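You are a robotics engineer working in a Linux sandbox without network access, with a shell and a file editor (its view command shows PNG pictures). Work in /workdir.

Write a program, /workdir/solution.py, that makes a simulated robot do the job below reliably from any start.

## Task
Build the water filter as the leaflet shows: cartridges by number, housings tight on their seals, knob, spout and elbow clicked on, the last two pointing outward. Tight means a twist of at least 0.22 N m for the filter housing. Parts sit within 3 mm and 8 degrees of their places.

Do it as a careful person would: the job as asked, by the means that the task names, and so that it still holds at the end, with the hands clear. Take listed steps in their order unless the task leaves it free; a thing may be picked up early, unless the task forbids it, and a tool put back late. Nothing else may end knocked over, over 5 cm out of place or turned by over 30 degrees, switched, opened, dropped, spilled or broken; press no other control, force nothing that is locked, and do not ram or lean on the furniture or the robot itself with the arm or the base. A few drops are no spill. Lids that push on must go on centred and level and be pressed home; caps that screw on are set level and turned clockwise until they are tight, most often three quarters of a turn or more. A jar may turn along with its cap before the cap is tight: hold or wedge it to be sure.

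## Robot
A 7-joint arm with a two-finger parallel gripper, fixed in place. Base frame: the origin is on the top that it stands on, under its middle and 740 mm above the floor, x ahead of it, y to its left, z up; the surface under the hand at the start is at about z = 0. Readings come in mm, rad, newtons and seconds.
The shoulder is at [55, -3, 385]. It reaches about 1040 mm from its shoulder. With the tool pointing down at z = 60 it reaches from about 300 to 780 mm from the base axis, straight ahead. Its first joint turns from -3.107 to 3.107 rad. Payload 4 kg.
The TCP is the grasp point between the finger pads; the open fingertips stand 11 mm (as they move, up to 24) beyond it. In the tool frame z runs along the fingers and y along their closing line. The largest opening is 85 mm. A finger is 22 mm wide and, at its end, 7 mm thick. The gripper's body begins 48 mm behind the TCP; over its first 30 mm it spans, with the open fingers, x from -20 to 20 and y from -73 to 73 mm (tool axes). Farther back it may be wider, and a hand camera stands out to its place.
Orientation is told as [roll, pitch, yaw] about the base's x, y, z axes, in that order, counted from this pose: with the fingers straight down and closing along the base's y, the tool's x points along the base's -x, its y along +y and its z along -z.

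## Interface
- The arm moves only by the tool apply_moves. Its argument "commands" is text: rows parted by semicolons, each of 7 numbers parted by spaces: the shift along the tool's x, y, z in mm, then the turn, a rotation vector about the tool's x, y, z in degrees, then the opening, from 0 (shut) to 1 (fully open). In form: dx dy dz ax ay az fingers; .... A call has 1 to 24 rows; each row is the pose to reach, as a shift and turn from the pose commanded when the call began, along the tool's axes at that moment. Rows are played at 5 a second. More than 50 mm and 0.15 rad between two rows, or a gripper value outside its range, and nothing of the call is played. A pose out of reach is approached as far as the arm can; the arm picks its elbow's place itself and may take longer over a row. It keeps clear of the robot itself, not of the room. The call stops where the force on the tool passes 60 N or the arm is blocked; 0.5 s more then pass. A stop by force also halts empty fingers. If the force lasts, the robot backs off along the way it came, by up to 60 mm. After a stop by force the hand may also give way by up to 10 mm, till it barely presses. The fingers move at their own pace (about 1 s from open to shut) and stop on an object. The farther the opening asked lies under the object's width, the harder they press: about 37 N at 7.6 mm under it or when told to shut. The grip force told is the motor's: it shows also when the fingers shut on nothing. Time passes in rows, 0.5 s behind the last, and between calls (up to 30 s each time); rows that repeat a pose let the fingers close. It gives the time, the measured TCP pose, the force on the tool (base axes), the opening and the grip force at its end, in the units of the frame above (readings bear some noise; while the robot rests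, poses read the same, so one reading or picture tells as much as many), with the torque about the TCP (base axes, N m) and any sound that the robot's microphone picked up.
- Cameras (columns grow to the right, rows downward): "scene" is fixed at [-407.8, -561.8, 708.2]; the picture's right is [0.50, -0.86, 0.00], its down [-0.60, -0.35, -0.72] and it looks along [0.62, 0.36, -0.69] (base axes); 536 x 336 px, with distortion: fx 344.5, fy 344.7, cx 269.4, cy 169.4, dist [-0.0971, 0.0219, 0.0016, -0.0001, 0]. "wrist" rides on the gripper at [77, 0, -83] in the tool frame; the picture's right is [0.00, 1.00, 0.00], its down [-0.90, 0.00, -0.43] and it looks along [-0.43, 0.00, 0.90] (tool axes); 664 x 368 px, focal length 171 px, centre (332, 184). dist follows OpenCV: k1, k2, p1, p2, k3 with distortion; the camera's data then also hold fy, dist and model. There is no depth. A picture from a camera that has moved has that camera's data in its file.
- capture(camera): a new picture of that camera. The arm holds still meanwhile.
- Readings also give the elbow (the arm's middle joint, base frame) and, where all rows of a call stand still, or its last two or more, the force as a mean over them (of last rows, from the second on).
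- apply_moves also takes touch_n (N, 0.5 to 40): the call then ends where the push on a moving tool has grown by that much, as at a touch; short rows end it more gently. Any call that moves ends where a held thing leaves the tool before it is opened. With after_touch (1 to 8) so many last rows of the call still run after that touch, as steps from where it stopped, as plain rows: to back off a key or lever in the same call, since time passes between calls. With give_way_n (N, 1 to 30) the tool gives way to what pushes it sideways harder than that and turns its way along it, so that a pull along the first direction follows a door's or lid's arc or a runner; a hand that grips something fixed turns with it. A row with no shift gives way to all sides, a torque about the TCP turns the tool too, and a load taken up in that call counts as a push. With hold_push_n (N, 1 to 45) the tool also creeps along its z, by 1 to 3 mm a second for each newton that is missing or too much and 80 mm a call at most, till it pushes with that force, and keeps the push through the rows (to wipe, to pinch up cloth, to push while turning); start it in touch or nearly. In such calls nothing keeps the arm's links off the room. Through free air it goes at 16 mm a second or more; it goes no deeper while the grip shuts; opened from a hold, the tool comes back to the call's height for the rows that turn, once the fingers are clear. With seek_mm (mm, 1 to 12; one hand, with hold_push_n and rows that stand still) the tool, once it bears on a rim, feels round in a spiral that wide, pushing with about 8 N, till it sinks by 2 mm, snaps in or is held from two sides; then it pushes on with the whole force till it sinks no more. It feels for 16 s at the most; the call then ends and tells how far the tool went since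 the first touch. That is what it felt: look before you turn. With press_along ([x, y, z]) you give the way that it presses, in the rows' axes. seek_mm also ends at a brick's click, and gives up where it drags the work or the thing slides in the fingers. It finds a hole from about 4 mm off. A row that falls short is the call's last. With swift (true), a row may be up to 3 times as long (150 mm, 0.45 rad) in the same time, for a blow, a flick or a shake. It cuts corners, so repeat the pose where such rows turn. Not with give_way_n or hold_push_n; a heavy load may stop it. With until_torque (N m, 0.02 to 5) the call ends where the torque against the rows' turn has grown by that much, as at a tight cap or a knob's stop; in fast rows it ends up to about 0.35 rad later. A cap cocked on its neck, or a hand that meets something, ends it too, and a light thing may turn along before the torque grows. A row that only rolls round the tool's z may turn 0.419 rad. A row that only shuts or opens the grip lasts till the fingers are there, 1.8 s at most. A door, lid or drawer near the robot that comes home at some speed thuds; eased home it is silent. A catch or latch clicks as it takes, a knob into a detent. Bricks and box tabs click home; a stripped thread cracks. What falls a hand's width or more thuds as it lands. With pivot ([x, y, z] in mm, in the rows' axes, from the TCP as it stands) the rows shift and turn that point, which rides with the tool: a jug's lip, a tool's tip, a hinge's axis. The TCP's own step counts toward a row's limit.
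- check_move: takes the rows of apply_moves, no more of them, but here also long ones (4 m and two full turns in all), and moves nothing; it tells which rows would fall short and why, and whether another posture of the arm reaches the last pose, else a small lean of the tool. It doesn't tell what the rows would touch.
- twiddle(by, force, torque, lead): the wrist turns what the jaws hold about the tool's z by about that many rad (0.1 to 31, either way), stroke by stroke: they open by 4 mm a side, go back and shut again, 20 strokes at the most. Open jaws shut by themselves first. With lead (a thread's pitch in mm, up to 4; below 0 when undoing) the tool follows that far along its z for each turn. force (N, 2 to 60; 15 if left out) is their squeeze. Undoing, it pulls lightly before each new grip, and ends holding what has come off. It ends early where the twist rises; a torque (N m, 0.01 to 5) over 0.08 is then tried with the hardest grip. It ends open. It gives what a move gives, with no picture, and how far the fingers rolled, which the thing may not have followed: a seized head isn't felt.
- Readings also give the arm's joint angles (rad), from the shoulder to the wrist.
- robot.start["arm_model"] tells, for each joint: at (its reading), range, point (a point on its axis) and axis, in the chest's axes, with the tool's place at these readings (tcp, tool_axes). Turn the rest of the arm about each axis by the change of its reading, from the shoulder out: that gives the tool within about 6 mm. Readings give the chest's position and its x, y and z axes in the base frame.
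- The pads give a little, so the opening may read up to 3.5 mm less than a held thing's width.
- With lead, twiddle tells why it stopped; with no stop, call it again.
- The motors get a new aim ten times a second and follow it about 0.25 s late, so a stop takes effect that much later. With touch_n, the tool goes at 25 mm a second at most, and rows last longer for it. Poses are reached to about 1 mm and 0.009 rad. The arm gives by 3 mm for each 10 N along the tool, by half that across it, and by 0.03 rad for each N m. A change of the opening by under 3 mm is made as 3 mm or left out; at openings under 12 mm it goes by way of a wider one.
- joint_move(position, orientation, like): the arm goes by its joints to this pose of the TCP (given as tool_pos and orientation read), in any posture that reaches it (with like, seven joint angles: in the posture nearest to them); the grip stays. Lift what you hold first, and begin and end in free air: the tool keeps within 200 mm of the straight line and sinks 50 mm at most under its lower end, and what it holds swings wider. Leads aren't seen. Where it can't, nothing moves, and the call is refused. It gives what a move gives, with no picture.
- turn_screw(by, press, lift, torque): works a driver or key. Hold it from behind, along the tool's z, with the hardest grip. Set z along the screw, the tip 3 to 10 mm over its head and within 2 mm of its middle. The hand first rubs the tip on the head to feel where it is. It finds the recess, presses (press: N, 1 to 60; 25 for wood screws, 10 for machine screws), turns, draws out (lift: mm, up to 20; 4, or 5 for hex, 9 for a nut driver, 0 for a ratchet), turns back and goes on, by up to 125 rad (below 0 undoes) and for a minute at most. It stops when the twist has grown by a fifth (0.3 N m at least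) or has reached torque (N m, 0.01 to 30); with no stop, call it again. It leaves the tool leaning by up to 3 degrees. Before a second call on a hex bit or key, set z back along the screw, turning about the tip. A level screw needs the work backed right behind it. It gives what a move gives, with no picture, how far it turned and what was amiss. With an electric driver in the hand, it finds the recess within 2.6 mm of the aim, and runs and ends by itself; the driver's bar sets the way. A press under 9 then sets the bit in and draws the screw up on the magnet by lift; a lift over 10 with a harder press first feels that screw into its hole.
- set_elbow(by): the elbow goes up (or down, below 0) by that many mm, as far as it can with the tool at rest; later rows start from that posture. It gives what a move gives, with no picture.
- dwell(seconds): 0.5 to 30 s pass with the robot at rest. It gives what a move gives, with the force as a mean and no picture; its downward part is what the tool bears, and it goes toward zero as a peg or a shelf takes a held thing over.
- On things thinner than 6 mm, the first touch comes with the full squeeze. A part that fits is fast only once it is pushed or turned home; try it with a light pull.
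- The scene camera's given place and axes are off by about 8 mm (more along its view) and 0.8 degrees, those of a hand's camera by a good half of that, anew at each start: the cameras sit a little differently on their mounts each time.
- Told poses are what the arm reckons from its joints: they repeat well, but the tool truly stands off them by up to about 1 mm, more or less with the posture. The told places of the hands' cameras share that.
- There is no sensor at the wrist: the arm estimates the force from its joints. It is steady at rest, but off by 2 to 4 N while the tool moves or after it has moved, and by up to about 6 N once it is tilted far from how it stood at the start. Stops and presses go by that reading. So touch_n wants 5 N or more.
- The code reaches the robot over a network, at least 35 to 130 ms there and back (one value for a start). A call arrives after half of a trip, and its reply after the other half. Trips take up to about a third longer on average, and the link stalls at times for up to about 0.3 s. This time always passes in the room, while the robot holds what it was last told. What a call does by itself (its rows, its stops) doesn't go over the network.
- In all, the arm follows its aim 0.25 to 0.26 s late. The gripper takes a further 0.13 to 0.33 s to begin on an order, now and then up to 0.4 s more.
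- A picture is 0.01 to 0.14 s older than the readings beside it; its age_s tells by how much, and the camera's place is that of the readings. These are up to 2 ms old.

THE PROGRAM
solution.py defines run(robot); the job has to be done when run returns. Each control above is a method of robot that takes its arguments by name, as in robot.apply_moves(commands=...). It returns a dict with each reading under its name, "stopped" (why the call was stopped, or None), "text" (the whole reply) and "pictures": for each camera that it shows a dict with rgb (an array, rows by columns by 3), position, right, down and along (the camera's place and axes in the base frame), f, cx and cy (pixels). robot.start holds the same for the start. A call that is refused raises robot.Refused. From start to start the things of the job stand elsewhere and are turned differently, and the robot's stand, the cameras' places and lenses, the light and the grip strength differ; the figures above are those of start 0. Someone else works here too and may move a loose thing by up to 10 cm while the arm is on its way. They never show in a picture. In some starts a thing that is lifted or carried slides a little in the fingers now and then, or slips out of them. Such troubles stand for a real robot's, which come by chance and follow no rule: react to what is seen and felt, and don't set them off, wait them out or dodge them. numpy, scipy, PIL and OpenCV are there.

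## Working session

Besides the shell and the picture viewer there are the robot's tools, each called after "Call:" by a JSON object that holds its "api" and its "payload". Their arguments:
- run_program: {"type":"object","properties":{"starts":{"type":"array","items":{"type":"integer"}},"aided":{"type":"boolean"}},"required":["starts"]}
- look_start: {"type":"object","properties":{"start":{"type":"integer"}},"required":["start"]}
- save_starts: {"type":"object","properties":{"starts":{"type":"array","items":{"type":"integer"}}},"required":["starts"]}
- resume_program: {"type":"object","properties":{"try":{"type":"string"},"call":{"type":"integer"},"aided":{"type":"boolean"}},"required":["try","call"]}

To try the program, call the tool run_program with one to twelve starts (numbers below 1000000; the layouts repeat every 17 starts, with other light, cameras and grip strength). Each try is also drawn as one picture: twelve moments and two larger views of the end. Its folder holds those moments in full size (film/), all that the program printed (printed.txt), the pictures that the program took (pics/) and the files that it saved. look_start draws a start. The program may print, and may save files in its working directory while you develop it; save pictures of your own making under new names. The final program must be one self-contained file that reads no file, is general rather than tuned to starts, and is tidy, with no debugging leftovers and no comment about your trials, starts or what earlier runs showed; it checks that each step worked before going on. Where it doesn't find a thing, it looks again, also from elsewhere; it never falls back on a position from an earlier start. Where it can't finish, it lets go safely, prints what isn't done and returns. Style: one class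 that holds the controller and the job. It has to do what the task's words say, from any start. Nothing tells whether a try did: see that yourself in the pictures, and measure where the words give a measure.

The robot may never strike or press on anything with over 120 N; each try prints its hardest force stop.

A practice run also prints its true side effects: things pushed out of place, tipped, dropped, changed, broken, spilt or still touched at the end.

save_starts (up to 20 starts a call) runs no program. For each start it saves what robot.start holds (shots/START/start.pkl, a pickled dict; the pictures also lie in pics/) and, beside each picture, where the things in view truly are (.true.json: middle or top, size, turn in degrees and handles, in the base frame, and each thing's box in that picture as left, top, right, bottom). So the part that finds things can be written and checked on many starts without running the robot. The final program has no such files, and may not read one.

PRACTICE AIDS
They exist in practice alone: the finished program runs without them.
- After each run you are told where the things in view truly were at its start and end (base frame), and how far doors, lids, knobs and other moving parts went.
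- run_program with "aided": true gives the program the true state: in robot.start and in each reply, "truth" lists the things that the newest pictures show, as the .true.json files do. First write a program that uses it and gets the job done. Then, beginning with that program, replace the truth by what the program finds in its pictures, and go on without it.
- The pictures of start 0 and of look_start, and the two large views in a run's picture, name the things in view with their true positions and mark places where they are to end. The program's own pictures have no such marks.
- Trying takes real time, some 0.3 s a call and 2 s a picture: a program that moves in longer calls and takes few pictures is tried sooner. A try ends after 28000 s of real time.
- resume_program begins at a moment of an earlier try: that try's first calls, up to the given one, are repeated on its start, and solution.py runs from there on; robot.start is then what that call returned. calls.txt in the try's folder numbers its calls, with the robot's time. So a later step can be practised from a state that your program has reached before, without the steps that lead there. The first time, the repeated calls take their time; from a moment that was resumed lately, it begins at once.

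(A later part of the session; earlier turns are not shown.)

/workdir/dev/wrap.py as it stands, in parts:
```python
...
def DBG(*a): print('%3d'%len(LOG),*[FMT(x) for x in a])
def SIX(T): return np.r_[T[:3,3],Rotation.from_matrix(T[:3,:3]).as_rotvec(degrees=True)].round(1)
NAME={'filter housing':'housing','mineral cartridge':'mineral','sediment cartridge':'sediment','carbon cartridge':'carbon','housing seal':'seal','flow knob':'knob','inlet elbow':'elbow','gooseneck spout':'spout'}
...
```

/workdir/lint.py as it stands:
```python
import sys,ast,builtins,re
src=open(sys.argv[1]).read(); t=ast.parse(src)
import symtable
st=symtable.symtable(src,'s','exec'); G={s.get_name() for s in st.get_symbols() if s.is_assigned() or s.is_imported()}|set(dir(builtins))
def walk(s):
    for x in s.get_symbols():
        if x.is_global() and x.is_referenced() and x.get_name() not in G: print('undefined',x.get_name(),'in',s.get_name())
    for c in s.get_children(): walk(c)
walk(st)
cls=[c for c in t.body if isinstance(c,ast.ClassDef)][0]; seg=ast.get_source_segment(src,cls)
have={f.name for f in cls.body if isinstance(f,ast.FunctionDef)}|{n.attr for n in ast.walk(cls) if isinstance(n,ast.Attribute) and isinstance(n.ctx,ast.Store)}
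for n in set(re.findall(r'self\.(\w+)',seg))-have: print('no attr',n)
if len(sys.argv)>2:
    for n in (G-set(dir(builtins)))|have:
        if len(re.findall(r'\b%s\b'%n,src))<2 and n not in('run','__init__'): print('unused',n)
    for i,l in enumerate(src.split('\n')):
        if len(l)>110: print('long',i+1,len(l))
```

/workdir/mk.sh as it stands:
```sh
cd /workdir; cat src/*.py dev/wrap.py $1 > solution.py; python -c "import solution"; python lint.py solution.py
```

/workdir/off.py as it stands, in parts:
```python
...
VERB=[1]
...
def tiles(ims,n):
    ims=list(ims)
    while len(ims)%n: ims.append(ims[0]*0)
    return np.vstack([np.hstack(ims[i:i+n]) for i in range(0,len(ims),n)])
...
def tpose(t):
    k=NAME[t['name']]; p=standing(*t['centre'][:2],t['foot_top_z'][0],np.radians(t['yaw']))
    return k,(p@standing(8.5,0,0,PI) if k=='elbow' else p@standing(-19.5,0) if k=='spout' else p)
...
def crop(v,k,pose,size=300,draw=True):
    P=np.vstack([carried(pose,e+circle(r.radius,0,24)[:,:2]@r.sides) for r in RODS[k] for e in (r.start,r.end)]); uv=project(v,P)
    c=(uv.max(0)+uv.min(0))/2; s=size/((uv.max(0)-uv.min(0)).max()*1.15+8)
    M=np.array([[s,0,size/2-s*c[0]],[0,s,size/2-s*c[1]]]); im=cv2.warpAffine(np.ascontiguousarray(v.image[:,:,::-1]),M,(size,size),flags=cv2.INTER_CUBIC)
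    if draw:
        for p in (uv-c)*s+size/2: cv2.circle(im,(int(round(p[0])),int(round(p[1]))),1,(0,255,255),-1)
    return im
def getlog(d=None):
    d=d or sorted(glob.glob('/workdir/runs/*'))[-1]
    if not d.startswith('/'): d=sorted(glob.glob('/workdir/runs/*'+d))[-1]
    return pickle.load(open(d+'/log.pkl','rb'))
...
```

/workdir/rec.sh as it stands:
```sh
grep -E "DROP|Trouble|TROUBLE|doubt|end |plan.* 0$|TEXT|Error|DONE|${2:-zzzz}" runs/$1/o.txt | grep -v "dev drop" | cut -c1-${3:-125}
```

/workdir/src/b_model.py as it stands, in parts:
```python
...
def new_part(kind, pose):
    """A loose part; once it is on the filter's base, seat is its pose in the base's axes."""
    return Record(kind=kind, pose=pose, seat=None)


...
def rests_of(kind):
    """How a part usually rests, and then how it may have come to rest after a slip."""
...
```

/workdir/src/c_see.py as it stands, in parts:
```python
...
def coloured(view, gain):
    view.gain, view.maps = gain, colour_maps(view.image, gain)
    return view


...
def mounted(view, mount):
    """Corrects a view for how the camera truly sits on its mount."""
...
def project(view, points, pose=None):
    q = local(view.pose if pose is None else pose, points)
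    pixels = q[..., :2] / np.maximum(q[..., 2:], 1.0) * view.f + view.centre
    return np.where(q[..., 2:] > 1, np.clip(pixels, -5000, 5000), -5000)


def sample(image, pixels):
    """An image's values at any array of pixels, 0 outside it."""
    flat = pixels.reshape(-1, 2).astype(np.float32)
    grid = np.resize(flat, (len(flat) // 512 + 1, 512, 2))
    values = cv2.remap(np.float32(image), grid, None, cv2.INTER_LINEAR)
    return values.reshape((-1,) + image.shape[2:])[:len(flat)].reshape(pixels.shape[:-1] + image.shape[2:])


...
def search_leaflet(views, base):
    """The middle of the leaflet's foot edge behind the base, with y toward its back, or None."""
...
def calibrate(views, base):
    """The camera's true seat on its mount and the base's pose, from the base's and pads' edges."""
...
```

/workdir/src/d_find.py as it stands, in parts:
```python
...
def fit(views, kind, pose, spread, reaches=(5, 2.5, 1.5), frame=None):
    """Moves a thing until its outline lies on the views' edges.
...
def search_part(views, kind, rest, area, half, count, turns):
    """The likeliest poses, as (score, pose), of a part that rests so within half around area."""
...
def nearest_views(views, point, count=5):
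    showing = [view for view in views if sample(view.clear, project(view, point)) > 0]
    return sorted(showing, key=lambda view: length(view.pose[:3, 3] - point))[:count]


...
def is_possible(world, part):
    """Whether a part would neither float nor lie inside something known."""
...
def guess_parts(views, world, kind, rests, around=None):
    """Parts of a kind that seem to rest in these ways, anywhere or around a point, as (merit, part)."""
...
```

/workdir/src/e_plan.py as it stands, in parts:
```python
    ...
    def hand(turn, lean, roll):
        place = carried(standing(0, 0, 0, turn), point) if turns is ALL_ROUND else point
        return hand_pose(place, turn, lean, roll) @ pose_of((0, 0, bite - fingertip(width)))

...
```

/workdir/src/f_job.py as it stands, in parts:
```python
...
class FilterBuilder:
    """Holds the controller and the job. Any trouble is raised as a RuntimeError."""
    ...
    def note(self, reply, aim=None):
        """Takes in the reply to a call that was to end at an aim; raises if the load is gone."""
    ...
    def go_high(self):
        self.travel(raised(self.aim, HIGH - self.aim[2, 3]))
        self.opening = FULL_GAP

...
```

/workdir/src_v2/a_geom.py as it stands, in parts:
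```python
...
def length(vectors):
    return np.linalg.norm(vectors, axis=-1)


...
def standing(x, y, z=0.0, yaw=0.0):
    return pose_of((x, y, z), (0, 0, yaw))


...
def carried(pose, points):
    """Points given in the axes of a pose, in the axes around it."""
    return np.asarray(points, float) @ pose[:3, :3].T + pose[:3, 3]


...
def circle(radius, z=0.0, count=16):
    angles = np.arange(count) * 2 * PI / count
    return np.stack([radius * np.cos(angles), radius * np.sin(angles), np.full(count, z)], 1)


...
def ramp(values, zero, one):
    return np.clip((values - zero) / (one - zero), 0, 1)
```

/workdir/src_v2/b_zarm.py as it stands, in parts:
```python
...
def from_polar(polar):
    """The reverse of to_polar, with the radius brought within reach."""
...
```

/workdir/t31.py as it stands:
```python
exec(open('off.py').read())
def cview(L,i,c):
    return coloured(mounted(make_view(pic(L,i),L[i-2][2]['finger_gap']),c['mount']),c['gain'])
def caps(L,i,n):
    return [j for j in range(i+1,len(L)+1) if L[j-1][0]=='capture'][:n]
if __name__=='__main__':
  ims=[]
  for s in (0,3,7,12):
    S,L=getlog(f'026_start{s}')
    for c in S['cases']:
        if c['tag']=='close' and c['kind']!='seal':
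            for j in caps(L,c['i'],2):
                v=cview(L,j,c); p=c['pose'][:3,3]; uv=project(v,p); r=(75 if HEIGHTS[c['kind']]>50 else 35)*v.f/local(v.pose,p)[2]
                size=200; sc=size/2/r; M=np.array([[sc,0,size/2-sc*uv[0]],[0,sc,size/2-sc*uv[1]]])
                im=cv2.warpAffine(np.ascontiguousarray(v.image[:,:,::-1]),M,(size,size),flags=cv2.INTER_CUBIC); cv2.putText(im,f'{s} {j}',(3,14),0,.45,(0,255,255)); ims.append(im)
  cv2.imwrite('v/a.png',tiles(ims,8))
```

```bash
cd /workdir && for s in 13 16 5; do echo "## $s"; ./rec.sh 032_start$s | head -24; done
```

```text
## 13
 57 doubt spout 1.19 0.66 [350.4 -17.3 65.9] 0 true [0.6 -0.5 -0.9] tilt 0 yaw -2
 61 doubt carbon 1.11 0.88 [-291.7 104 50] 0 true [0.9 0.5 0] tilt 0
 71 DROP seal
 76 TROUBLE 0 [508 -89 154.4] [457 113 19] tilt 0; [527 -40 15] tilt 153; [567 -29 19] tilt 0;
110 doubt spout 1.19 0.78 [350.5 -18.6 65.9] 0 true [0.2 -0.1 -0.9] tilt 0 yaw 0
114 doubt carbon 1.09 0.88 [-291.3 103.6 50] 0 true [0.6 0.6 0] tilt 0
118 doubt seal inf 0 [-84.9 7.44 44.5] 0 true [104.4 138 -25.5] tilt 0
122 doubt seal 1.6 0.86 [-74.1 179.7 18.5] 0 true [1.2 -0.3 0.5] tilt 0
126 doubt seal 1.54 0.73 [95.7 121 18.5] 0 true [1.1 -0.2 0.5] tilt 0
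130 doubt seal 1.3 0.84 [68.7 90 14.1] 0.45 true [0.7 -0.1 0.9] tilt 153
Trouble: the seal is not where it was
171 TROUBLE 0 [522.4 -36.6 122.8] [353 -26 45] tilt 0; [538 -41 28] tilt 90; [425 -71 45] tilt 0;
203 doubt carbon 1.05 0.9 [-291.8 103.1 50] 0 true [0.9 0.4 0] tilt 0
207 doubt seal inf 0.06 [82 27.7 68.8] 1.3 true [34.6 58.4 -40.8] tilt 90
211 doubt seal 0.93 0.39 [77.6 87.9 22.8] 0.9 true [5.2 5.6 5.2] tilt 90
215 doubt seal 0.82 0.23 [-450.3 175.3 14.1] 0.45 true [213.8 -341.9 30.9] tilt 0
219 doubt seal 0.69 0.35 [-507.5 167.9 26.8] 1.3 true [265.7 -367 18.2] tilt 0
223 doubt seal 0.67 0.31 [-422.7 226.3 26.8] 1.3 true [162.8 -369.3 18.2] tilt 0
227 doubt seal 0.62 0.28 [-432.4 175.5 26.8] 1.3 true [198.7 -332.2 18.2] tilt 0
231 doubt seal 0.62 0.2 [-447.3 171.4 14.1] 0.45 true [213.4 -336.9 30.9] tilt 0
235 doubt seal 0.61 0.27 [-475.9 160.6 26.8] 1.3 true [243.3 -343.6 18.2] tilt 0
239 doubt seal 0.6 0.43 [-484.6 261.8 26.8] 1.3 true [195.1 -433 18.2] tilt 0
239 plan seal 1.22e+03 [0 0 2.5] [1.31 441.1 40.6 -0.46 0.08 -0] 0
Trouble: the hand cannot get at the seal
## 16
 65 DROP seal
 70 TROUBLE 0 [194.4 -266.4 154.7] [309 -251 19] tilt 0; [248 -317 19] tilt 0; [213 -267 26] tilt 60;
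103 doubt seal inf 0 [-85.2 8.42 44.5] 0 true [-16.1 -105.1 -18.5] tilt 60
107 doubt seal 1.8 0.88 [-74.1 127.3 18.5] 0 true [0.1 -0.3 0.5] tilt 0
111 doubt seal 1.76 0.89 [15.8 128.1 18.5] 0 true [-0.4 0.2 0.5] tilt 0
115 doubt seal 1.36 0.99 [2.61 67.6 26.9] 1.06 true [0.1 -0.5 -0.9] tilt 60
153 plan seal 663 [0 0 2.5] [-1.19 466.4 38.8 -2.27 -0.26 -0.49] 0
Trouble: the hand cannot get at the seal
154 TROUBLE 0 [231.6 -147.9 184.2] [309 -251 19] tilt 0; [229 -162 45] tilt 0; [213 -267 26] tilt 60;
188 doubt seal inf 0 [0.57 8.1 44.5] 0 true [42.2 -42.5 -18.5] tilt 60
193 doubt seal 1.81 0.9 [-74.4 127.6 18.5] 0 true [-0.4 -0.6 0.5] tilt 0
197 doubt seal 1.34 0.57 [2.72 66.4 22.8] 0.9 true [0.9 -1.4 3.2] tilt 60
Trouble: the hand cannot get at the seal
198 TROUBLE 1 [220.3 -253.3 103.4] [309 -251 19] tilt 0; [229 -162 45] tilt 0; [213 -267 26] tilt 60;
232 doubt seal inf 0 [-0.07 8 44.5] 0 true [41.9 -43 -18.5] tilt 60
236 doubt seal 1.8 0.88 [-74.5 127.5 18.5] 0 true [-0.4 -0.6 0.5] tilt 0
240 doubt seal 1.37 0.6 [3.05 66.4 22.8] 0.9 true [1.1 -1.1 3.2] tilt 60
Trouble: the hand cannot get at the seal
241 TROUBLE 2 [220.4 -252.9 103] [309 -251 19] tilt 0; [229 -162 45] tilt 0; [213 -267 26] tilt 60;
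274 doubt seal inf 0 [-0.11 7.91 44.5] 0 true [42 -43 -18.5] tilt 60
278 doubt seal 1.8 0.89 [-74.6 127.4 18.5] 0 true [-0.3 -0.5 0.5] tilt 0
282 doubt seal 1.36 0.97 [2.85 67.6 26.8] 1.05 true [0.1 -0.3 -0.8] tilt 60
282 plan seal 665 [0 0 2.5] [-1.1 498.6 37.9 -2.29 -0.42 -0.5] 0
Trouble: the hand cannot get at the seal
## 5
 65 DROP seal
 70 TROUBLE 0 [25.9 -431.2 154.4] [-1 -446 26] tilt 66; [146 -445 18] tilt 0; [95 -519 18] tilt 0;
105 doubt carbon 1.2 0.79 [-216.3 -93.9 50] 0 true [-0.1 -0.5 0] tilt 0
110 doubt seal inf 0 [-85 7.85 44.5] 0 true [7.7 -173.5 -26.5] tilt 0
114 doubt seal 1.77 0.87 [96.6 181.1 18.5] 0 true [-0.7 -0.2 -0.5] tilt 0
118 doubt seal 1.73 0.88 [11.9 151.2 18.5] 0 true [0.1 -0.7 -0.5] tilt 0
122 doubt seal 1.32 0.4 [130.4 63.9 26.8] 1.3 true [0.3 -1.1 -0.8] tilt 66
127 doubt seal 0.87 0.42 [130.3 64.4 26.8] 1.3 true [-0.1 -0.8 -0.8] tilt 66
184 plan seal 1.54e+03 [0 0 2.5] [-1.69 638.2 38.1 1.11 0.34 0.54] 0
Trouble: the hand cannot get at the seal
185 TROUBLE 0 [57.3 -314.9 124] [-1 -445 26] tilt 66; [137 -271 45] tilt 0; [69 -322 45] tilt 0;
219 doubt seal inf 0 [85 8.12 44.5] 0 true [-3 -72.1 -18.5] tilt 66
223 doubt seal 1.28 0.44 [130.4 64 26.8] 1.3 true [0.1 -0.2 -0.8] tilt 66
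223 plan seal 1.54e+03 [0 0 2.5] [-1.68 637.5 38.1 1.12 0.34 0.54] 0
Trouble: the hand cannot get at the seal
224 TROUBLE 1 [-12.1 -435.4 106.9] [-1 -445 26] tilt 66; [137 -271 45] tilt 0; [69 -322 45] tilt 0;
258 doubt seal inf 0 [84.9 7.92 44.5] 0 true [-2.9 -72.2 -18.5] tilt 66
262 doubt seal 1.29 0.45 [130.2 64 26.8] 1.3 true [0.1 -0.1 -0.8] tilt 66
262 plan seal 1.54e+03 [0 0 2.5] [-1.68 637.8 38.1 1.12 0.34 0.54] 0
Trouble: the hand cannot get at the seal
263 TROUBLE 2 [-12.4 -436.2 106.8] [-1 -445 26] tilt 66; [137 -271 45] tilt 0; [69 -322 45] tilt 0;
297 doubt seal inf 0 [85 8.04 44.5] 0 true [-2.8 -72.1 -18.5] tilt 66
302 doubt seal 1.27 0.45 [130 64.3 26.8] 1.3 true [-0.2 -0.1 -0.8] tilt 66
302 plan seal 1.54e+03 [0 0 2.5] [-1.68 637.7 38.1 1.12 0.34 0.54] 0
```

```bash
cd /workdir && cat > dev/x6.py <<'E'
def build(self):
    self.go_high()
    def jm(pose,like):
        o=Rotation.from_matrix(pose[:3,:3]*[-1,1,-1]).as_euler('xyz')
        t=self.reply['time_s']
        try: self.note(self.robot.joint_move(position=pose[:3,3].tolist(),orientation=o.tolist(),like=[float(x) for x in like])); DBG('jm',like,'->',self.reply['joint angles'],self.reply['time_s']-t,self.hand[:3,3]-pose[:3,3])
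        except self.robot.Refused as e: DBG('refused',like)
    for rad,h in ((450,380),(330,380),(300,300)):
        P=from_polar((-0.8,rad,h,0,0,0)); plain=(-0.8,.5,0,1.5,0,1.1,0)
        DBG('R',rad,h)
        jm(P,plain); jm(P,(-0.8,.5,0,1.5,2.9,-1.1,-2.9)); jm(P,plain); jm(P,(2.3,-.5,2.9,1.5,0,1.1,0)); jm(P,plain)
FilterBuilder.build=build
E
./mk.sh dev/x6.py
```

```text
(no output)
```

Call:
{"api": "run_program", "payload": {"starts": [0], "aided": true}}

```text
start 0: the program ran to its end; ended at 80 s after 16 calls; force stops 0; side effects: none; picture: runs/033_start0/film.png
truly, at the start (base frame, mm): water filter base middle [110.0, -240.0, 34.0], turned -130.0 degrees; housing seal middle [247.0, -303.0, 19.0], turned -142.0 degrees; sediment cartridge middle [339.0, -265.0, 50.0], turned -129.0 degrees; housing seal middle [176.0, -358.0, 19.0], turned -142.0 degrees; carbon cartridge middle [256.0, -44.0, 50.0], turned 142.0 degrees; housing seal middle [105.0, -413.0, 19.0], turned -142.0 degrees; mineral cartridge middle [369.0, -216.0, 50.0], turned 47.0 degrees; filter housing middle [-155.0, -346.0, 58.0], turned -48.0 degrees; filter housing middle [-21.0, -470.0, 58.0], turned -131.0 degrees; filter housing middle [52.0, -528.0, 58.0], turned -102.0 degrees; gooseneck spout middle [-95.0, -432.0, 65.0], turned 36.0 degrees; inlet elbow middle [399.0, -18.0, 18.0], turned 4.0 degrees; flow knob middle [305.0, -192.0, 13.0], turned -85.0 degrees; leaflet middle [280.0, -525.0, 133.0], turned -134.0 degrees; seal rest middle [176.0, -358.0, 8.0], turned -142.0 degrees
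truly, at the end (base frame, mm): water filter base middle [110.0, -240.0, 34.0], turned -130.0 degrees; housing seal middle [247.0, -303.0, 19.0], turned -142.0 degrees; sediment cartridge middle [339.0, -265.0, 50.0], turned -129.0 degrees; housing seal middle [176.0, -358.0, 19.0], turned -142.0 degrees; carbon cartridge middle [256.0, -44.0, 50.0], turned 142.0 degrees; housing seal middle [105.0, -413.0, 19.0], turned -142.0 degrees; mineral cartridge middle [369.0, -216.0, 50.0], turned 47.0 degrees; filter housing middle [-155.0, -346.0, 58.0], turned -48.0 degrees; filter housing middle [-21.0, -470.0, 58.0], turned -131.0 degrees; filter housing middle [52.0, -528.0, 58.0], turned -102.0 degrees; gooseneck spout middle [-95.0, -432.0, 65.0], turned 36.0 degrees; inlet elbow middle [399.0, -18.0, 18.0], turned 4.0 degrees; flow knob middle [305.0, -192.0, 13.0], turned -85.0 degrees; seal rest middle [176.0, -358.0, 8.0], turned -142.0 degrees; leaflet middle [280.0, -525.0, 133.0], turned -134.0 degrees
```

```bash
cd /workdir && cat runs/$(ls runs | tail -1)/o.txt | cut -c1-260
```

```text
  1 R 450 380
  2 jm [-0.8 0.5 0 1.5 0 1.1 0] -> [-0.83 0.36 -0.03 1.5 0.01 1.28 -0.01] 6.6 [0.38 -0.19 0]
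  3 jm [-0.8 0.5 0 1.5 2.9 -1.1 -2.9] -> [-0.6 0.36 0.3 1.51 3.03 -1.28 -3.04] 13 [-0.32 0.01 -0.5]
  4 jm [-0.8 0.5 0 1.5 0 1.1 0] -> [-0.81 0.36 -0.02 1.5 0.01 1.28 -0.01] 12.3 [-0.02 -0.09 -0.5]
  5 jm [2.3 -0.5 2.9 1.5 0 1.1 0] -> [2.07 -0.37 2.83 1.51 0.12 1.28 -0.06] 8 [0.08 0.21 0]
  6 jm [-0.8 0.5 0 1.5 0 1.1 0] -> [-0.8 0.36 0.01 1.5 -0 1.28 0.01] 8.1 [0.08 -0.49 -0.2]
  6 R 330 380
  7 jm [-0.8 0.5 0 1.5 0 1.1 0] -> [-1.07 0.1 -0.29 1.85 0.03 1.2 -0.03] 1.6 [-0.31 0.13 -0.2]
  8 REFUSED joint_move it found no way there; nothing moved
  8 refused [-0.8 0.5 0 1.5 2.9 -1.1 -2.9]
  9 jm [-0.8 0.5 0 1.5 0 1.1 0] -> [-1.07 0.1 -0.29 1.85 0.03 1.2 -0.03] 0.9 [-0.01 0.03 -0.4]
 10 jm [2.3 -0.5 2.9 1.5 0 1.1 0] -> [-0.82 0.09 -0.02 1.86 0 1.19 0] 8 [-0.01 -0.27 -0.3]
 11 jm [-0.8 0.5 0 1.5 0 1.1 0] -> [-0.99 0.1 -0.21 1.85 0.02 1.2 -0.02] 1.4 [-0.01 -0.37 -0.3]
 11 R 300 300
 12 jm [-0.8 0.5 0 1.5 0 1.1 0] -> [-1.06 0.14 -0.29 2.1 0.05 0.91 -0.05] 1.6 [-0.81 0.11 -0.6]
 13 REFUSED joint_move it found no way there; nothing moved
 13 refused [-0.8 0.5 0 1.5 2.9 -1.1 -2.9]
 14 jm [-0.8 0.5 0 1.5 0 1.1 0] -> [-1.06 0.14 -0.29 2.1 0.05 0.92 -0.05] 0.9 [-0.61 -0.09 -0.2]
 15 jm [2.3 -0.5 2.9 1.5 0 1.1 0] -> [1.65 -0.14 2.45 2.13 0.12 0.91 -0.07] 7.8 [0.09 0.11 -0.1]
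 16 jm [-0.8 0.5 0 1.5 0 1.1 0] -> [-1.04 0.13 -0.26 2.1 0.05 0.91 -0.05] 7.9 [-0.51 -0.29 -0.3]
END calls 16 cpu 0 time 79.5
```

```bash
cd /workdir && cat src/c_see.py
```

```text
# ---------------------------------------------------------------------------- pictures


def colour_gain(images):
    """Factors for red, green and blue that make white neutral and the table's green 1."""
    rgb = np.concatenate([image[:200:4, ::4].reshape(-1, 3) for image in images]) + 4.0
    warmth = np.log(rgb[:, 0] / rgb[:, 2])
    pale = rgb[(abs(warmth - 0.1) < 0.22) & (rgb.max(1) < 245)]
    pale = pale[pale[:, 1] > np.percentile(pale[:, 1], 85)]
    white = np.median(pale / pale[:, 1:2], 0)
    wood = rgb[warmth - np.log(white[0] / white[2]) > 0.42]
    return 1 / (white * np.percentile(wood[:, 1], 60))


def colour_maps(image, gain):
    """For each colour, how much of it (in per cent) each pixel has; bright white and chrome count double."""
    rgb = ((image + 4.0) * gain).astype(np.float32)
    r, g, b = np.moveaxis(np.log(cv2.GaussianBlur(rgb, (0, 0), 0.6) + 0.03), 2, 0)
    red = ramp(r - 2 * g + b, 0.08, 0.3) * ramp(r - b, 0.25, 0.4)
    green = ramp(np.minimum(g - r, g - b), 0.05, 0.2)
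    blue = ramp(b - r, 0.12, 0.4) * ramp(b - g, 0.0, 0.12)
    grey = ramp(r - b, 0.38, 0.2) * ramp(b - r, 0.35, 0.15) * (1 - green)
    shares = dict(red=red, green=green, blue=blue, chrome=grey + ramp(b, -0.2, 0.5),
                  white=grey * (ramp(b, -0.45, -0.05) + ramp(b, 0, 0.6)),
                  wood=ramp(r - b, 0.24, 0.38) * (1 - red) * ramp(g, -1.7, -1.2),
                  black=ramp(r, -0.15, -0.5) * ramp(r - b, 0.5, 0.3) * (1 - green) * (1 - blue))
    return {colour: np.uint8(100 * share + 0.5) for colour, share in shares.items()}


def coloured(view, gain):
    view.gain, view.maps = gain, colour_maps(view.image, gain)
    return view


def make_view(picture, gap):
    """A picture with its camera's pose; `clear` is 1 where the fingers are not in the way."""
    told = pose_of(picture['position'])
    axes = np.array([picture['right'], picture['down'], picture['along']]).T
    told[:3, :3] = Rotation.from_matrix(axes).as_matrix()
    view = Record(image=picture['rgb'], told=told, tool=told @ np.linalg.inv(CAMERA), gap=gap,
                  f=picture['f'], centre=np.array([picture['cx'], picture['cy']]) - 0.5)
    return mounted(view, np.eye(4))


def mounted(view, mount):
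    """Corrects a view for how the camera truly sits on its mount."""
    view.pose = view.told @ mount
    view.clear = np.zeros(view.image.shape[:2], np.uint8)
    view.clear[1:-1, 1:-1] = 1
    for low, high in hand_boxes(view.gap)[:9]:
        corners = carried(view.tool, lattice(*zip(low, high)).reshape(-1, 3))
        cv2.fillConvexPoly(view.clear, cv2.convexHull(project(view, corners).round().astype(np.int32)), 0)
    view.clear = cv2.erode(view.clear, np.ones((5, 5)))
    return view


def unmasked(view):
    """The view with the pixels around the fingers."""
    return Record(**{**vars(view), 'clear': np.ones_like(view.clear)})


def project(view, points, pose=None):
    q = local(view.pose if pose is None else pose, points)
    pixels = q[..., :2] / np.maximum(q[..., 2:], 1.0) * view.f + view.centre
    return np.where(q[..., 2:] > 1, np.clip(pixels, -5000, 5000), -5000)


def sample(image, pixels):
    """An image's values at any array of pixels, 0 outside it."""
    flat = pixels.reshape(-1, 2).astype(np.float32)
    grid = np.resize(flat, (len(flat) // 512 + 1, 512, 2))
    values = cv2.remap(np.float32(image), grid, None, cv2.INTER_LINEAR)
    return values.reshape((-1,) + image.shape[2:])[:len(flat)].reshape(pixels.shape[:-1] + image.shape[2:])


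def seen(views, points, colour):
    """A colour's mean share over the views at these points; steep, near views count most."""
    weights, shares = 0.0, 0.0
    for view in views:
        pixels = project(view, points)
        way = view.pose[:3, 3] - points
        weight = sample(view.clear, pixels) * (way[..., 2] / length(way)) ** 3 * 400 / length(way)
        weights += weight
        shares += weight * np.minimum(sample(view.maps[colour], pixels) / 100, 1)
    return shares / np.maximum(weights, 0.3)


def find_edges(view, pixels, normals, colour, reach):
    """Where, within reach along the outward normals, the colour ends; and which were found."""
    steps = np.arange(-reach - 2.5, reach + 2.51, 0.5)
    path = pixels[:, None] + normals[:, None] * steps[:, None]
    slope = length(ndimage.gaussian_filter1d(sample(view.image, path) * view.gain, 1.3, 1, 1))
    share = sample(view.maps[colour], path) / 100
    before, at, after = slope[:, 3:-5], slope[:, 4:-4], slope[:, 5:-3]
    fall = (share[:, :-8] - share[:, 8:]) * (at >= before) * (at >= after)
    rows = np.arange(len(pixels))
    best = np.argmax(fall * np.sqrt(at), 1)
    before, at, after = before[rows, best], at[rows, best], after[rows, best]
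    offset = steps[best + 4] + 0.25 * (before - after) / np.minimum(before - 2 * at + after, -1e-9)
    found = pixels + normals * np.clip(offset, -reach - 1, reach + 1)[:, None]
    return found, (fall[rows, best] > 0.3) & (sample(view.clear, found) > 0.99)


def match_outline(view, outline, reach):
    """Pairs an outline, pieces of (colour, points, tangents, inner point), with a view's edges."""
    pairs, count = [np.zeros((0, 7))], 0
    for colour, points, tangents, inner in outline:
        pixels = project(view, points)
        normals = unit((project(view, points + 0.1 * tangents) - pixels)[:, ::-1] * [1, -1])
        normals *= np.sign(((pixels - project(view, inner)) * normals).sum(1))[:, None]
        shown = sample(view.clear, pixels) > 0.99
        if shown.any():
            found, good = find_edges(view, pixels[shown], normals[shown], colour, reach)
            pairs.append(np.hstack([points[shown], found, normals[shown]])[good])
            count += shown.sum()
    pairs = np.vstack(pairs)
    return Record(view=view, points=pairs[:, :3], pixels=pairs[:, 3:5], normals=pairs[:, 5:],
                  count=count)


def misses(matches, motion, mount=None):
    """How many pixels each matched point lies off its edge after a motion of the thing."""
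    return np.concatenate([
        ((project(m.view, carried(motion, m.points), None if mount is None else m.view.told @ mount)
          - m.pixels) * m.normals).sum(1) for m in matches])


def base_outline(pose, view, density=1):
    """The rounded upper edges of the base where they stand out against what is behind."""
    eye, pieces = local(pose, view.pose[:3, 3]), []
    core = BASE_SIZE * [0.5, 0.5, 1] - BASE_ROUNDING
    for axis, count in ((0, 28), (1, 56)):
        along = np.eye(3)[1 - axis]
        for out in (np.eye(3)[axis], -np.eye(3)[axis]):
            middle = (out + [0, 0, 1]) * core
            if (eye - middle) @ out < 0:
                normal = unit(np.cross(along, eye - middle))
                middle = middle + BASE_ROUNDING * normal * np.sign(normal @ out)
                points = middle + np.linspace(-1, 1, count * density)[:, None] * along * (core - 5)
                pieces.append(('white', carried(pose, points), pose[:3, 1 - axis],
                               carried(pose, middle - 10 * out)))
    return pieces


def pad_outline(view):
    """The inner edges of the fully open pads, along their ends and their far sides."""
    tool, pieces = view.told @ np.linalg.inv(CAMERA), []
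    for y in (-42.7, 42.7):
        for ends in (((-7, y, 10), (4, y, 10)), ((-11, y, 4), (-11, y, -14))):
            points = carried(tool, np.linspace(*ends, 3))
            pieces.append(('black', points, points[1] - points[0], carried(tool, (0, y, -8))))
    return pieces


def search_white(views, height, area, half, yaws, zones):
    """The best (score, pose) of a flat pattern; zones gives its white and its other points."""
    step = 4
    grid = carried(area, lattice(*[np.arange(-h, h + 1, step) for h in half], [height])[:, :, 0])
    white = seen(views, grid, 'white').astype(np.float32)
    patch = lattice(*[np.arange(-240, 241, step)] * 2, [0])[:, :, 0]
    guesses = []
    for yaw in yaws:
        inside, around = zones(*local(standing(0, 0, 0, yaw), patch).transpose(2, 0, 1)[:2])
        score = cv2.filter2D(white, -1, inside / inside.sum() - around / around.sum())
        guesses.append((score.max(), *grid.reshape(-1, 3)[score.argmax(), :2], yaw))
    score, x, y, yaw = max(guesses)
    return score, standing(x, y, 0, yaw + yaw_of(area))


def search_base(views, former=None):
    """The rough pose of the white slab, or None; its blue spigots or a former pose tell its ends apart."""
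    def zones(x, y):
        beyond = np.maximum(abs(x) - BASE_SIZE[0] / 2, abs(y) - BASE_SIZE[1] / 2)
        return (beyond < 0) & (beyond > -25), (beyond > 0) & (beyond < 25)

    score, pose = search_white(views, BASE_SIZE[2], standing(250, 0), (650, 850),
                               np.arange(0, PI, 0.05), zones)
    spigots = np.vstack([circle(3, 62, 6) + (*socket, 0) for socket in SOCKETS])
    poses = [pose, pose @ standing(0, 0, 0, PI)]
    votes = [seen(views, carried(pose, spigots), 'blue')[0].mean() for pose in poses]
    if former is not None:
        votes = [pose[:2, 0] @ former[:2, 0] for pose in poses]
    return poses[np.argmax(votes)] if score > 0.45 and abs(votes[0] - votes[1]) > 0.08 else None


def search_leaflet(views, base):
    """The middle of the leaflet's foot edge behind the base, with y toward its back, or None."""
    def zones(x, y):
        beyond = np.maximum(abs(x) - LEAFLET_WIDTH / 2, -y)
        return (beyond < 0) & (beyond > -20) & (y < 70), (beyond > 0) & (beyond < 20) & (y < 70)

    score, pose = search_white(views, 0, base @ standing(0, 260), (460, 220),
                               np.arange(-0.7, 0.7, 0.025), zones)
    DBG('leaflet', score)
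    return pose if score > 0.45 else None


def calibrate(views, base):
    """The camera's true seat on its mount and the base's pose, from the base's and pads' edges."""
    mount, values = np.eye(4), np.zeros(9)
    spread = np.array([50, 50, 0.5, 15, 15, 15, 0.025, 0.025, 0.025])

    def unpack(v):
        return base @ standing(v[0], v[1], 0, v[2]), pose_of(v[3:6], v[6:])

    def errors(v):
        new_pose, new_mount = unpack(v)
        return np.r_[misses(matches, new_pose @ np.linalg.inv(pose), new_mount),
                     misses(pads, np.eye(4), new_mount), v / spread]

    pose = base
    for reach in (12, 8, 4, 2, 1.5):
        matches = [match_outline(view, base_outline(pose, view), reach) for view in views]
        pads = [match_outline(unmasked(view), pad_outline(view) if reach < 3 else [], reach)
                for view in views]
        result = least_squares(errors, values, loss='cauchy', f_scale=reach / 5, x_scale=spread)
        values = result.x
        pose, mount = unpack(values)
        views = [mounted(view, mount) for view in views]
    support = (abs(result.fun[:-9]) < 1).sum() / max(1, sum(m.count for m in matches + pads))
    DBG(values[3:6], np.degrees(values[6:]), support, np.median(abs(result.fun)))
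    return mount, pose, support
```

```bash
cd /workdir && cat ed.py t32.py | cut -c1-260; grep -h -E " (sure|doubt) " runs/02[5-7]_*/o.txt runs/032*/o.txt | awk '$1<75 && $4!="inf"{print $3, $4}' | sort -k1,1 -k2,2n | awk '{a[$1]=a[$1]" "$2; n[$1]++} END{for(k in a) print k, n[k], substr(a[k],1,60)}'
```

```text
def sub(f,a,b,n=1):
    f='/workdir/'+f; s=open(f).read(); assert a in s,(f,a); open(f,'w').write(s.replace(a,b) if n==0 else s.replace(a,b,n))
def span(f,a,b,new):
    f='/workdir/'+f; s=open(f).read(); i=s.index(a); j=s.index(b,i) if b else len(s); open(f,'w').write(s[:i]+new+s[j:])
J,P,F,C,M,A='src/f_job.py','src/e_plan.py','src/d_find.py','src/c_see.py','src/b_model.py','src/b_zarm.py'
exec(open('t31.py').read().split("if __name__")[0])
def world_of(S,L):
    c=[c for c in S['cases'] if c['tag']=='survey'][0]
    views=[cview(L,j,c) for j in caps(L,c['i'],12)]
    w=Record(base=c['base'],leaflet=None,rest=None,parts=[],clutter=None,field=None,tried=[]); VERB[0]=0
    w.leaflet=search_leaflet(views,w.base)
    return w,views
def cen(p): return carried(p.pose,(dict(elbow=8.5,spout=19.5).get(p.kind,0),0,HEIGHTS[p.kind]/2))
if __name__=='__main__':
  for s in (0,3,7,12):
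    S,L=getlog(f'026_start{s}'); w,views=world_of(S,L)
    for c in S['cases']:
        if c['tag']=='close' and c['kind']!='seal':
            k=c['kind']; p=c['pose'][:3,3]; t0=time.time()
            U=guess_parts(views,w,k,[usual_rest(k)]); G=guess_parts(views,w,k,odd_rests(k)); t1=time.time()
            f=lambda G:' '.join('%.2f/%.0f'%(m,length(cen(q)-p)) for m,q in G)
            cv=[cview(L,j,c) for j in caps(L,c['i'],2)]
            near=[q for m,q in sorted(U+G,key=lambda g:-g[0]) if length((cen(q)-p)[:2])<50]
            out=''
            for g in near[:1]+near[-1:]:
                q,su=best_reading(cv,[g]+[p for _,p in guess_parts(cv,w,k,[usual_rest(k)]+odd_rests(k),middle_of(g))[:3]]); out+=' | %.2f d %s tilt %.0f'%(su,np.round(cen(q)-p),np.degrees(tilt_of(q.pose)))
            print(s,k,'U',f(U[:2]),'G',f(G[:4]),out,'t %.0f %.0f'%(t1-t0,time.time()-t1))
sediment 23  1.1 1.12 1.16 1.16 1.16 1.18 1.18 1.18 1.2 1.2 1.23 1.27 1.
mineral 23  1.46 1.48 1.5 1.53 1.53 1.55 1.58 1.58 1.59 1.6 1.6 1.6 1.6
spout 23  0.81 1 1.04 1.11 1.12 1.17 1.19 1.2 1.2 1.22 1.26 1.26 1.27
knob 23  1.26 1.28 1.32 1.36 1.38 1.4 1.53 1.55 1.56 1.57 1.58 1.62 
carbon 21  0.78 0.88 0.94 1.04 1.06 1.11 1.11 1.15 1.18 1.23 1.25 1.26
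seal 69  1.59 1.59 1.61 1.61 1.63 1.63 1.64 1.65 1.65 1.66 1.67 1.67
elbow 23  1.05 1.12 1.18 1.28 1.32 1.33 1.33 1.33 1.34 1.35 1.36 1.38
housing 69  1.25 1.26 1.28 1.29 1.31 1.31 1.31 1.33 1.33 1.33 1.35 1.35
```

```bash
cd /workdir && cat t31.py | head -12 | cut -c1-220; for f in runs/02[5-7]_*/o.txt runs/032*/o.txt; do awk -v f=$f '$1<75 && $3=="carbon" && ($2=="sure"||$2=="doubt"){n++; m=$4} END{if(n==0||m<1) print f,n,m}' $f; done
cat > t41.py <<'E'
exec(open('t31.py').read().split("if __name__")[0])
S,L=getlog('032_start6'); c=S['cases'][0]
idx=[i+1 for i,l in enumerate(L[:52]) if l[0]=='capture']
views=[cview(L,j,c) for j in idx]
p=np.array([178,94,50.]); near=nearest_views(views,p,5); pose=standing(178,94)
ims=[crop(v,'carbon',pose,220,False) for v in near]
for v in near:
    u=Record(**vars(v)); u.image=np.dstack([v.maps['black']*2]*3); ims.append(crop(u,'carbon',pose,220))
cv2.imwrite('v/a.png',tiles(ims,5))
w=Record(base=c['base'],leaflet=None,rest=None,parts=[],clutter=None,field=None,tried=[]); VERB[0]=0
for s,q in search_part(views,'carbon',rests_of('carbon')[0],w.base@standing(-40,20),(540,330),14,1): print(round(s,2),q[:3,3],is_possible(w,new_part('carbon',q)))
print(fit(near,'carbon',pose,(8,8,0,0,0,0),(3,1.5))[1])
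E
python t41.py
```

```text
exec(open('off.py').read())
def cview(L,i,c):
    return coloured(mounted(make_view(pic(L,i),L[i-2][2]['finger_gap']),c['mount']),c['gain'])
def caps(L,i,n):
    return [j for j in range(i+1,len(L)+1) if L[j-1][0]=='capture'][:n]
if __name__=='__main__':
  ims=[]
  for s in (0,3,7,12):
    S,L=getlog(f'026_start{s}')
    for c in S['cases']:
        if c['tag']=='close' and c['kind']!='seal':
            for j in caps(L,c['i'],2):
runs/025_start107/o.txt 1 0.78
runs/025_start108/o.txt  
runs/025_start118/o.txt 1 0.94
runs/026_start0/o.txt 1 0.88
runs/032_start6/o.txt  
0.23 [ 92.71 -45.78   0.  ] False
0.2 [177.57  97.45   0.  ] True
0.2 [644.25 347.91   0.  ] True
0.2 [186.76  73.12   0.  ] True
0.2 [116.65  11.45   0.  ] False
0.16 [130.76 -45.06   0.  ] True
0.16 [111.64 -18.4    0.  ] False
0.15 [109.11 203.81   0.  ] False
0.15 [109.46  35.7    0.  ] False
0.14 [643.38 321.92   0.  ] True
0.14 [194.24 116.9    0.  ] True
0.14 [114.4   63.55   0.  ] False
0.14 [ 130.67 -107.09    0.  ] True
0.14 [ 360.11 -485.01    0.  ] True
0.4319654427645788
```

View /workdir/v/a.png

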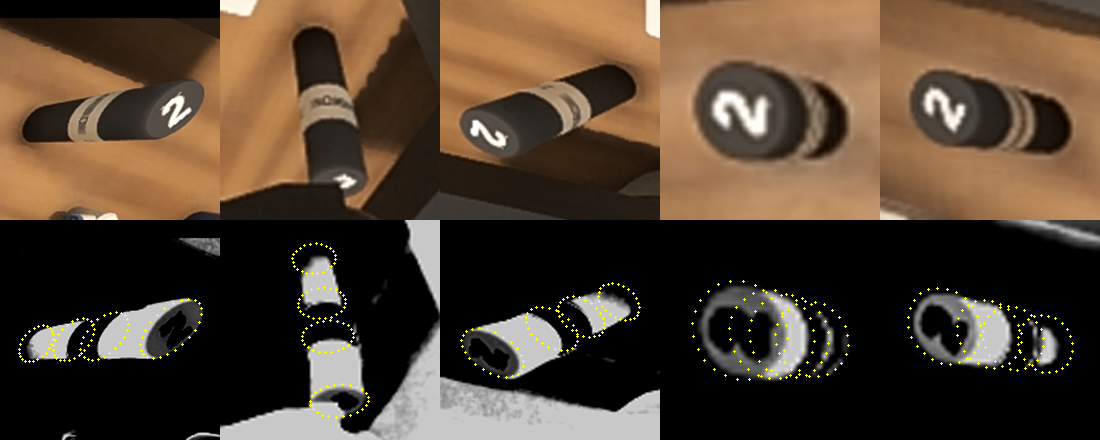

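```bash
cd /workdir && nproc && cat > t42.py <<'E'
exec(open('t31.py').read().split("if __name__")[0]); VERB[0]=0
import multiprocessing as mp, os
def runs_by_start(lo='020'):
    R={}
    for d in sorted(glob.glob('runs/*')):
        if d[5:8]>=lo and os.path.exists(d+'/log.pkl') and os.path.getsize(d+'/log.pkl')>9e6 and ' sure ' in open(d+'/o.txt').read(1500): R[int(d.split('start')[1])]=d[5:]
    return R
def survey_of(d):
    S,L=getlog(d); c=S['cases'][0]
    n=int([l for l in open(f'runs/{d}/o.txt') if ' sure ' in l][0].split()[0])
    idx=[i+1 for i,l in enumerate(L[:n]) if l[0]=='capture']
    T={}
    for j in idx:
        for t in L[j-1][2].get('truth') or []:
            if t['name'] in NAME: T[t['name'],round(t['centre'][0]/8),round(t['centre'][1]/8)]=t
    return [cview(L,j,c) for j in idx],Record(base=c['base'],leaflet=None,rest=None,parts=[],clutter=None,field=None,tried=[]),[tpose(t) for t in T.values()]
def job(a):
    d,kind=a; views,w,T=survey_of(d); w.leaflet=search_leaflet(views,w.base)
    P=[p for k,p in T if k==kind]
    G=guess_parts(views,w,kind,rests_of(kind)[:1]); real=lambda q:min(length((q.pose-p)[:2,3]) for p in P)<12
    other=lambda q:min(length((q.pose-p)[:2,3]) for p in P)>30
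    v=nearest_views(views,P[0][:3,3],8); 
    r=np.median([np.log((sample(u.image,project(u,carried(P[0],circle(14,100))))+4)*u.gain+.03) for u in v],(0,1))
    return '%s real %s false %s top %s'%(d,np.round([m for m,q in G if real(q)],2),np.round([m for m,q in G if other(q)][:2],2),r)
if __name__=='__main__':
    with mp.Pool(4) as p: print('\n'.join(p.map(job,[(d,sys.argv[1]) for d in runs_by_start().values()])))
E
time python t42.py carbon
```

```text
2
021_start4 real [1.22] false [] top [-0.41 -0.4  -0.36]
026_start7 real [1.27] false [] top [-0.48 -0.5  -0.49]
024_start11 real [1.29] false [0.32] top [-0.39 -0.41 -0.42]
026_start12 real [1.26] false [0.27] top [-0.49 -0.51 -0.48]
032_start13 real [1.11] false [] top [-0.45 -0.46 -0.44]
027_start14 real [1.04] false [0.28] top [-0.43 -0.44 -0.47]
025_start15 real [1.06] false [] top [-0.41 -0.45 -0.45]
032_start2 real [1.15] false [] top [-0.46 -0.49 -0.48]
032_start9 real [1.27] false [] top [-0.44 -0.46 -0.46]
025_start104 real [1.38] false [] top [-0.53 -0.53 -0.49]
025_start107 real [0.78] false [0.32 0.27] top [-0.29 -0.29 -0.25]
025_start108 real [] false [] top [-0.38 -0.4  -0.37]
025_start111 real [1.31] false [] top [-0.43 -0.48 -0.48]
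025_start112 real [1.35] false [] top [-0.47 -0.5  -0.46]
025_start115 real [1.18] false [] top [-0.49 -0.5  -0.45]
025_start118 real [0.94] false [] top [-0.42 -0.43 -0.41]
026_start0 real [0.88] false [0.27] top [-0.36 -0.4  -0.36]
026_start3 real [1.33] false [0.36] top [-0.48 -0.52 -0.52]
027_start1 real [1.29] false [0.39 0.34] top [-0.49 -0.5  -0.47]
032_start5 real [1.25] false [0.31] top [-0.42 -0.43 -0.4 ]
032_start16 real [1.26] false [] top [-0.45 -0.44 -0.4 ]
032_start6 real [] false [] top [-0.3  -0.33 -0.3 ]
real	0m15.182s
user	0m27.305s
sys	0m1.238s
```

```bash
cd /workdir && cat > t43.py <<'E'
exec(open('t42.py').read().split("if __name__==")[0].replace('''.split("if __name__")[0]''','''.split("if __na"+"me__")[0]'''))
_cm=colour_maps; MODE=[0]
def colour_maps(image,gain):
    M=_cm(image,gain)
    rgb = ((image + 4.0) * gain).astype(np.float32)
    r, g, b = np.moveaxis(np.log(cv2.GaussianBlur(rgb, (0, 0), 0.6) + 0.03), 2, 0)
    rest=(1-M['green']/100)*(1-M['blue']/100); m=MODE[0]
    if m==1: k=ramp(r,0.15,-0.2)*ramp(r-b,.5,.3)
    if m==2: k=ramp(r,0.15,-0.2)*ramp(r-b-0.3*ramp(r,-0.8,-1.4),.4,.2)
    if m==3: k=ramp(r,0.05,-0.3)*ramp(r-b-0.3*ramp(r,-0.8,-1.4),.45,.25)
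    if m==4: k=ramp(r,0.15,-0.2)*ramp(np.exp(r)-np.exp(b),.25,.13)
    if m: M['black']=np.uint8(100*k*rest+.5)
    return M
def job(d):
    views,w,T=survey_of(d); w.leaflet=search_leaflet(views,w.base); kind='carbon'; P=[p for k,p in T if k==kind]; out=[]
    for m in range(5):
        MODE[0]=m; views=[coloured(v,v.gain) for v in views]
        G=guess_parts(views,w,kind,rests_of(kind)[:1]); dist=lambda q:min(length((q.pose-p)[:2,3]) for p in P)
        out.append((max([m for m,q in G if dist(q)<12]+[0]),max([m for m,q in G if dist(q)>30]+[0])))
    MODE[0]=0
    return out
with mp.Pool(2) as p: R=np.array(p.map(job,runs_by_start().values()))
for m in range(5): print(m,np.sort(R[:,m,0])[:6],R[:,m,0].mean().round(2),np.sort(R[:,m,1])[-5:])
E
time python t43.py
```

```text
0 [0.   0.   0.78 0.88 0.94 1.04] 1.07 [0.31 0.32 0.32 0.36 0.39]
1 [1.08 1.2  1.21 1.23 1.3  1.34] 1.4 [0.39 0.41 0.42 0.54 0.59]
2 [1.1  1.29 1.3  1.36 1.38 1.42] 1.47 [0.38 0.4  0.41 0.54 0.59]
3 [1.12 1.22 1.36 1.36 1.37 1.39] 1.46 [0.36 0.36 0.38 0.39 0.5 ]
4 [1.27 1.33 1.42 1.46 1.46 1.47] 1.51 [0.36 0.37 0.37 0.54 0.59]
real	1m2.095s
user	1m52.528s
sys	0m0.611s
```

```bash
cd /workdir && cat > t44.py <<'E'
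exec(open('t42.py').read().split("if __name__==")[0].replace('''.split("if __name__")[0]''','''.split("if __na"+"me__")[0]'''))
_cm=colour_maps; MODE=[0]
def colour_maps(image,gain):
    M=_cm(image,gain)
    rgb = ((image + 4.0) * gain).astype(np.float32)
    r, g, b = np.moveaxis(np.log(cv2.GaussianBlur(rgb, (0, 0), 0.6) + 0.03), 2, 0)
    if MODE[0]: M['black']=np.uint8(100*ramp(r,0.1,-0.25)*ramp(np.exp(r)-np.exp(b),.25,.13)*(1-M['green']/100)*(1-M['blue']/100)+.5)
    return M
def job(d):
    views,w,T=survey_of(d); S,L=getlog(d); out=[]; P=[p for k,p in T if k=='carbon'][0]
    cs=[c for c in S['cases'] if c['tag']=='locate' and c['kind']=='carbon'][:2]
    for m in range(2):
        MODE[0]=m; vs=[mounted(coloured(v,v.gain),np.eye(4)) for v in views[:12]]
        mount,base,sup=calibrate(nearest_views(vs[:6],w.base[:3,3],3)+vs[6:],w.base@standing(3,-2))
        if len(cs)<2: return None
        cv=[cview(L,c['i'],{**c,'mount':mount}) for c in cs]; q,s=fit(cv,'carbon',cs[0]['pose'],(6,6,0,0,0,0))
        out.append(np.r_[SIX(mount),sup,(q-P)[:2,3],s])
    return out
with mp.Pool(2) as p: R=np.array([r for r in p.map(job,runs_by_start().values()) if r])
print(abs(R[:,0,:6]-R[:,1,:6]).max(0)); 
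for m in (0,1): print(R[:,m,6].min(),np.sort(length(R[:,m,7:9]))[-6:],np.sort(R[:,m,9])[:5])
E
time python t44.py
```

```text
[0.01 0.06 0.05 0.02 0.   0.01]
0.9776714513556619 [1.07 1.15 1.22 1.35 2.05 3.22] [0.46 0.55 0.68 0.73 0.77]
0.9824 [1.07 1.16 1.22 1.42 2.06 3.35] [0.55 0.59 0.67 0.77 0.84]
real	0m28.204s
user	0m53.290s
sys	0m0.594s
```

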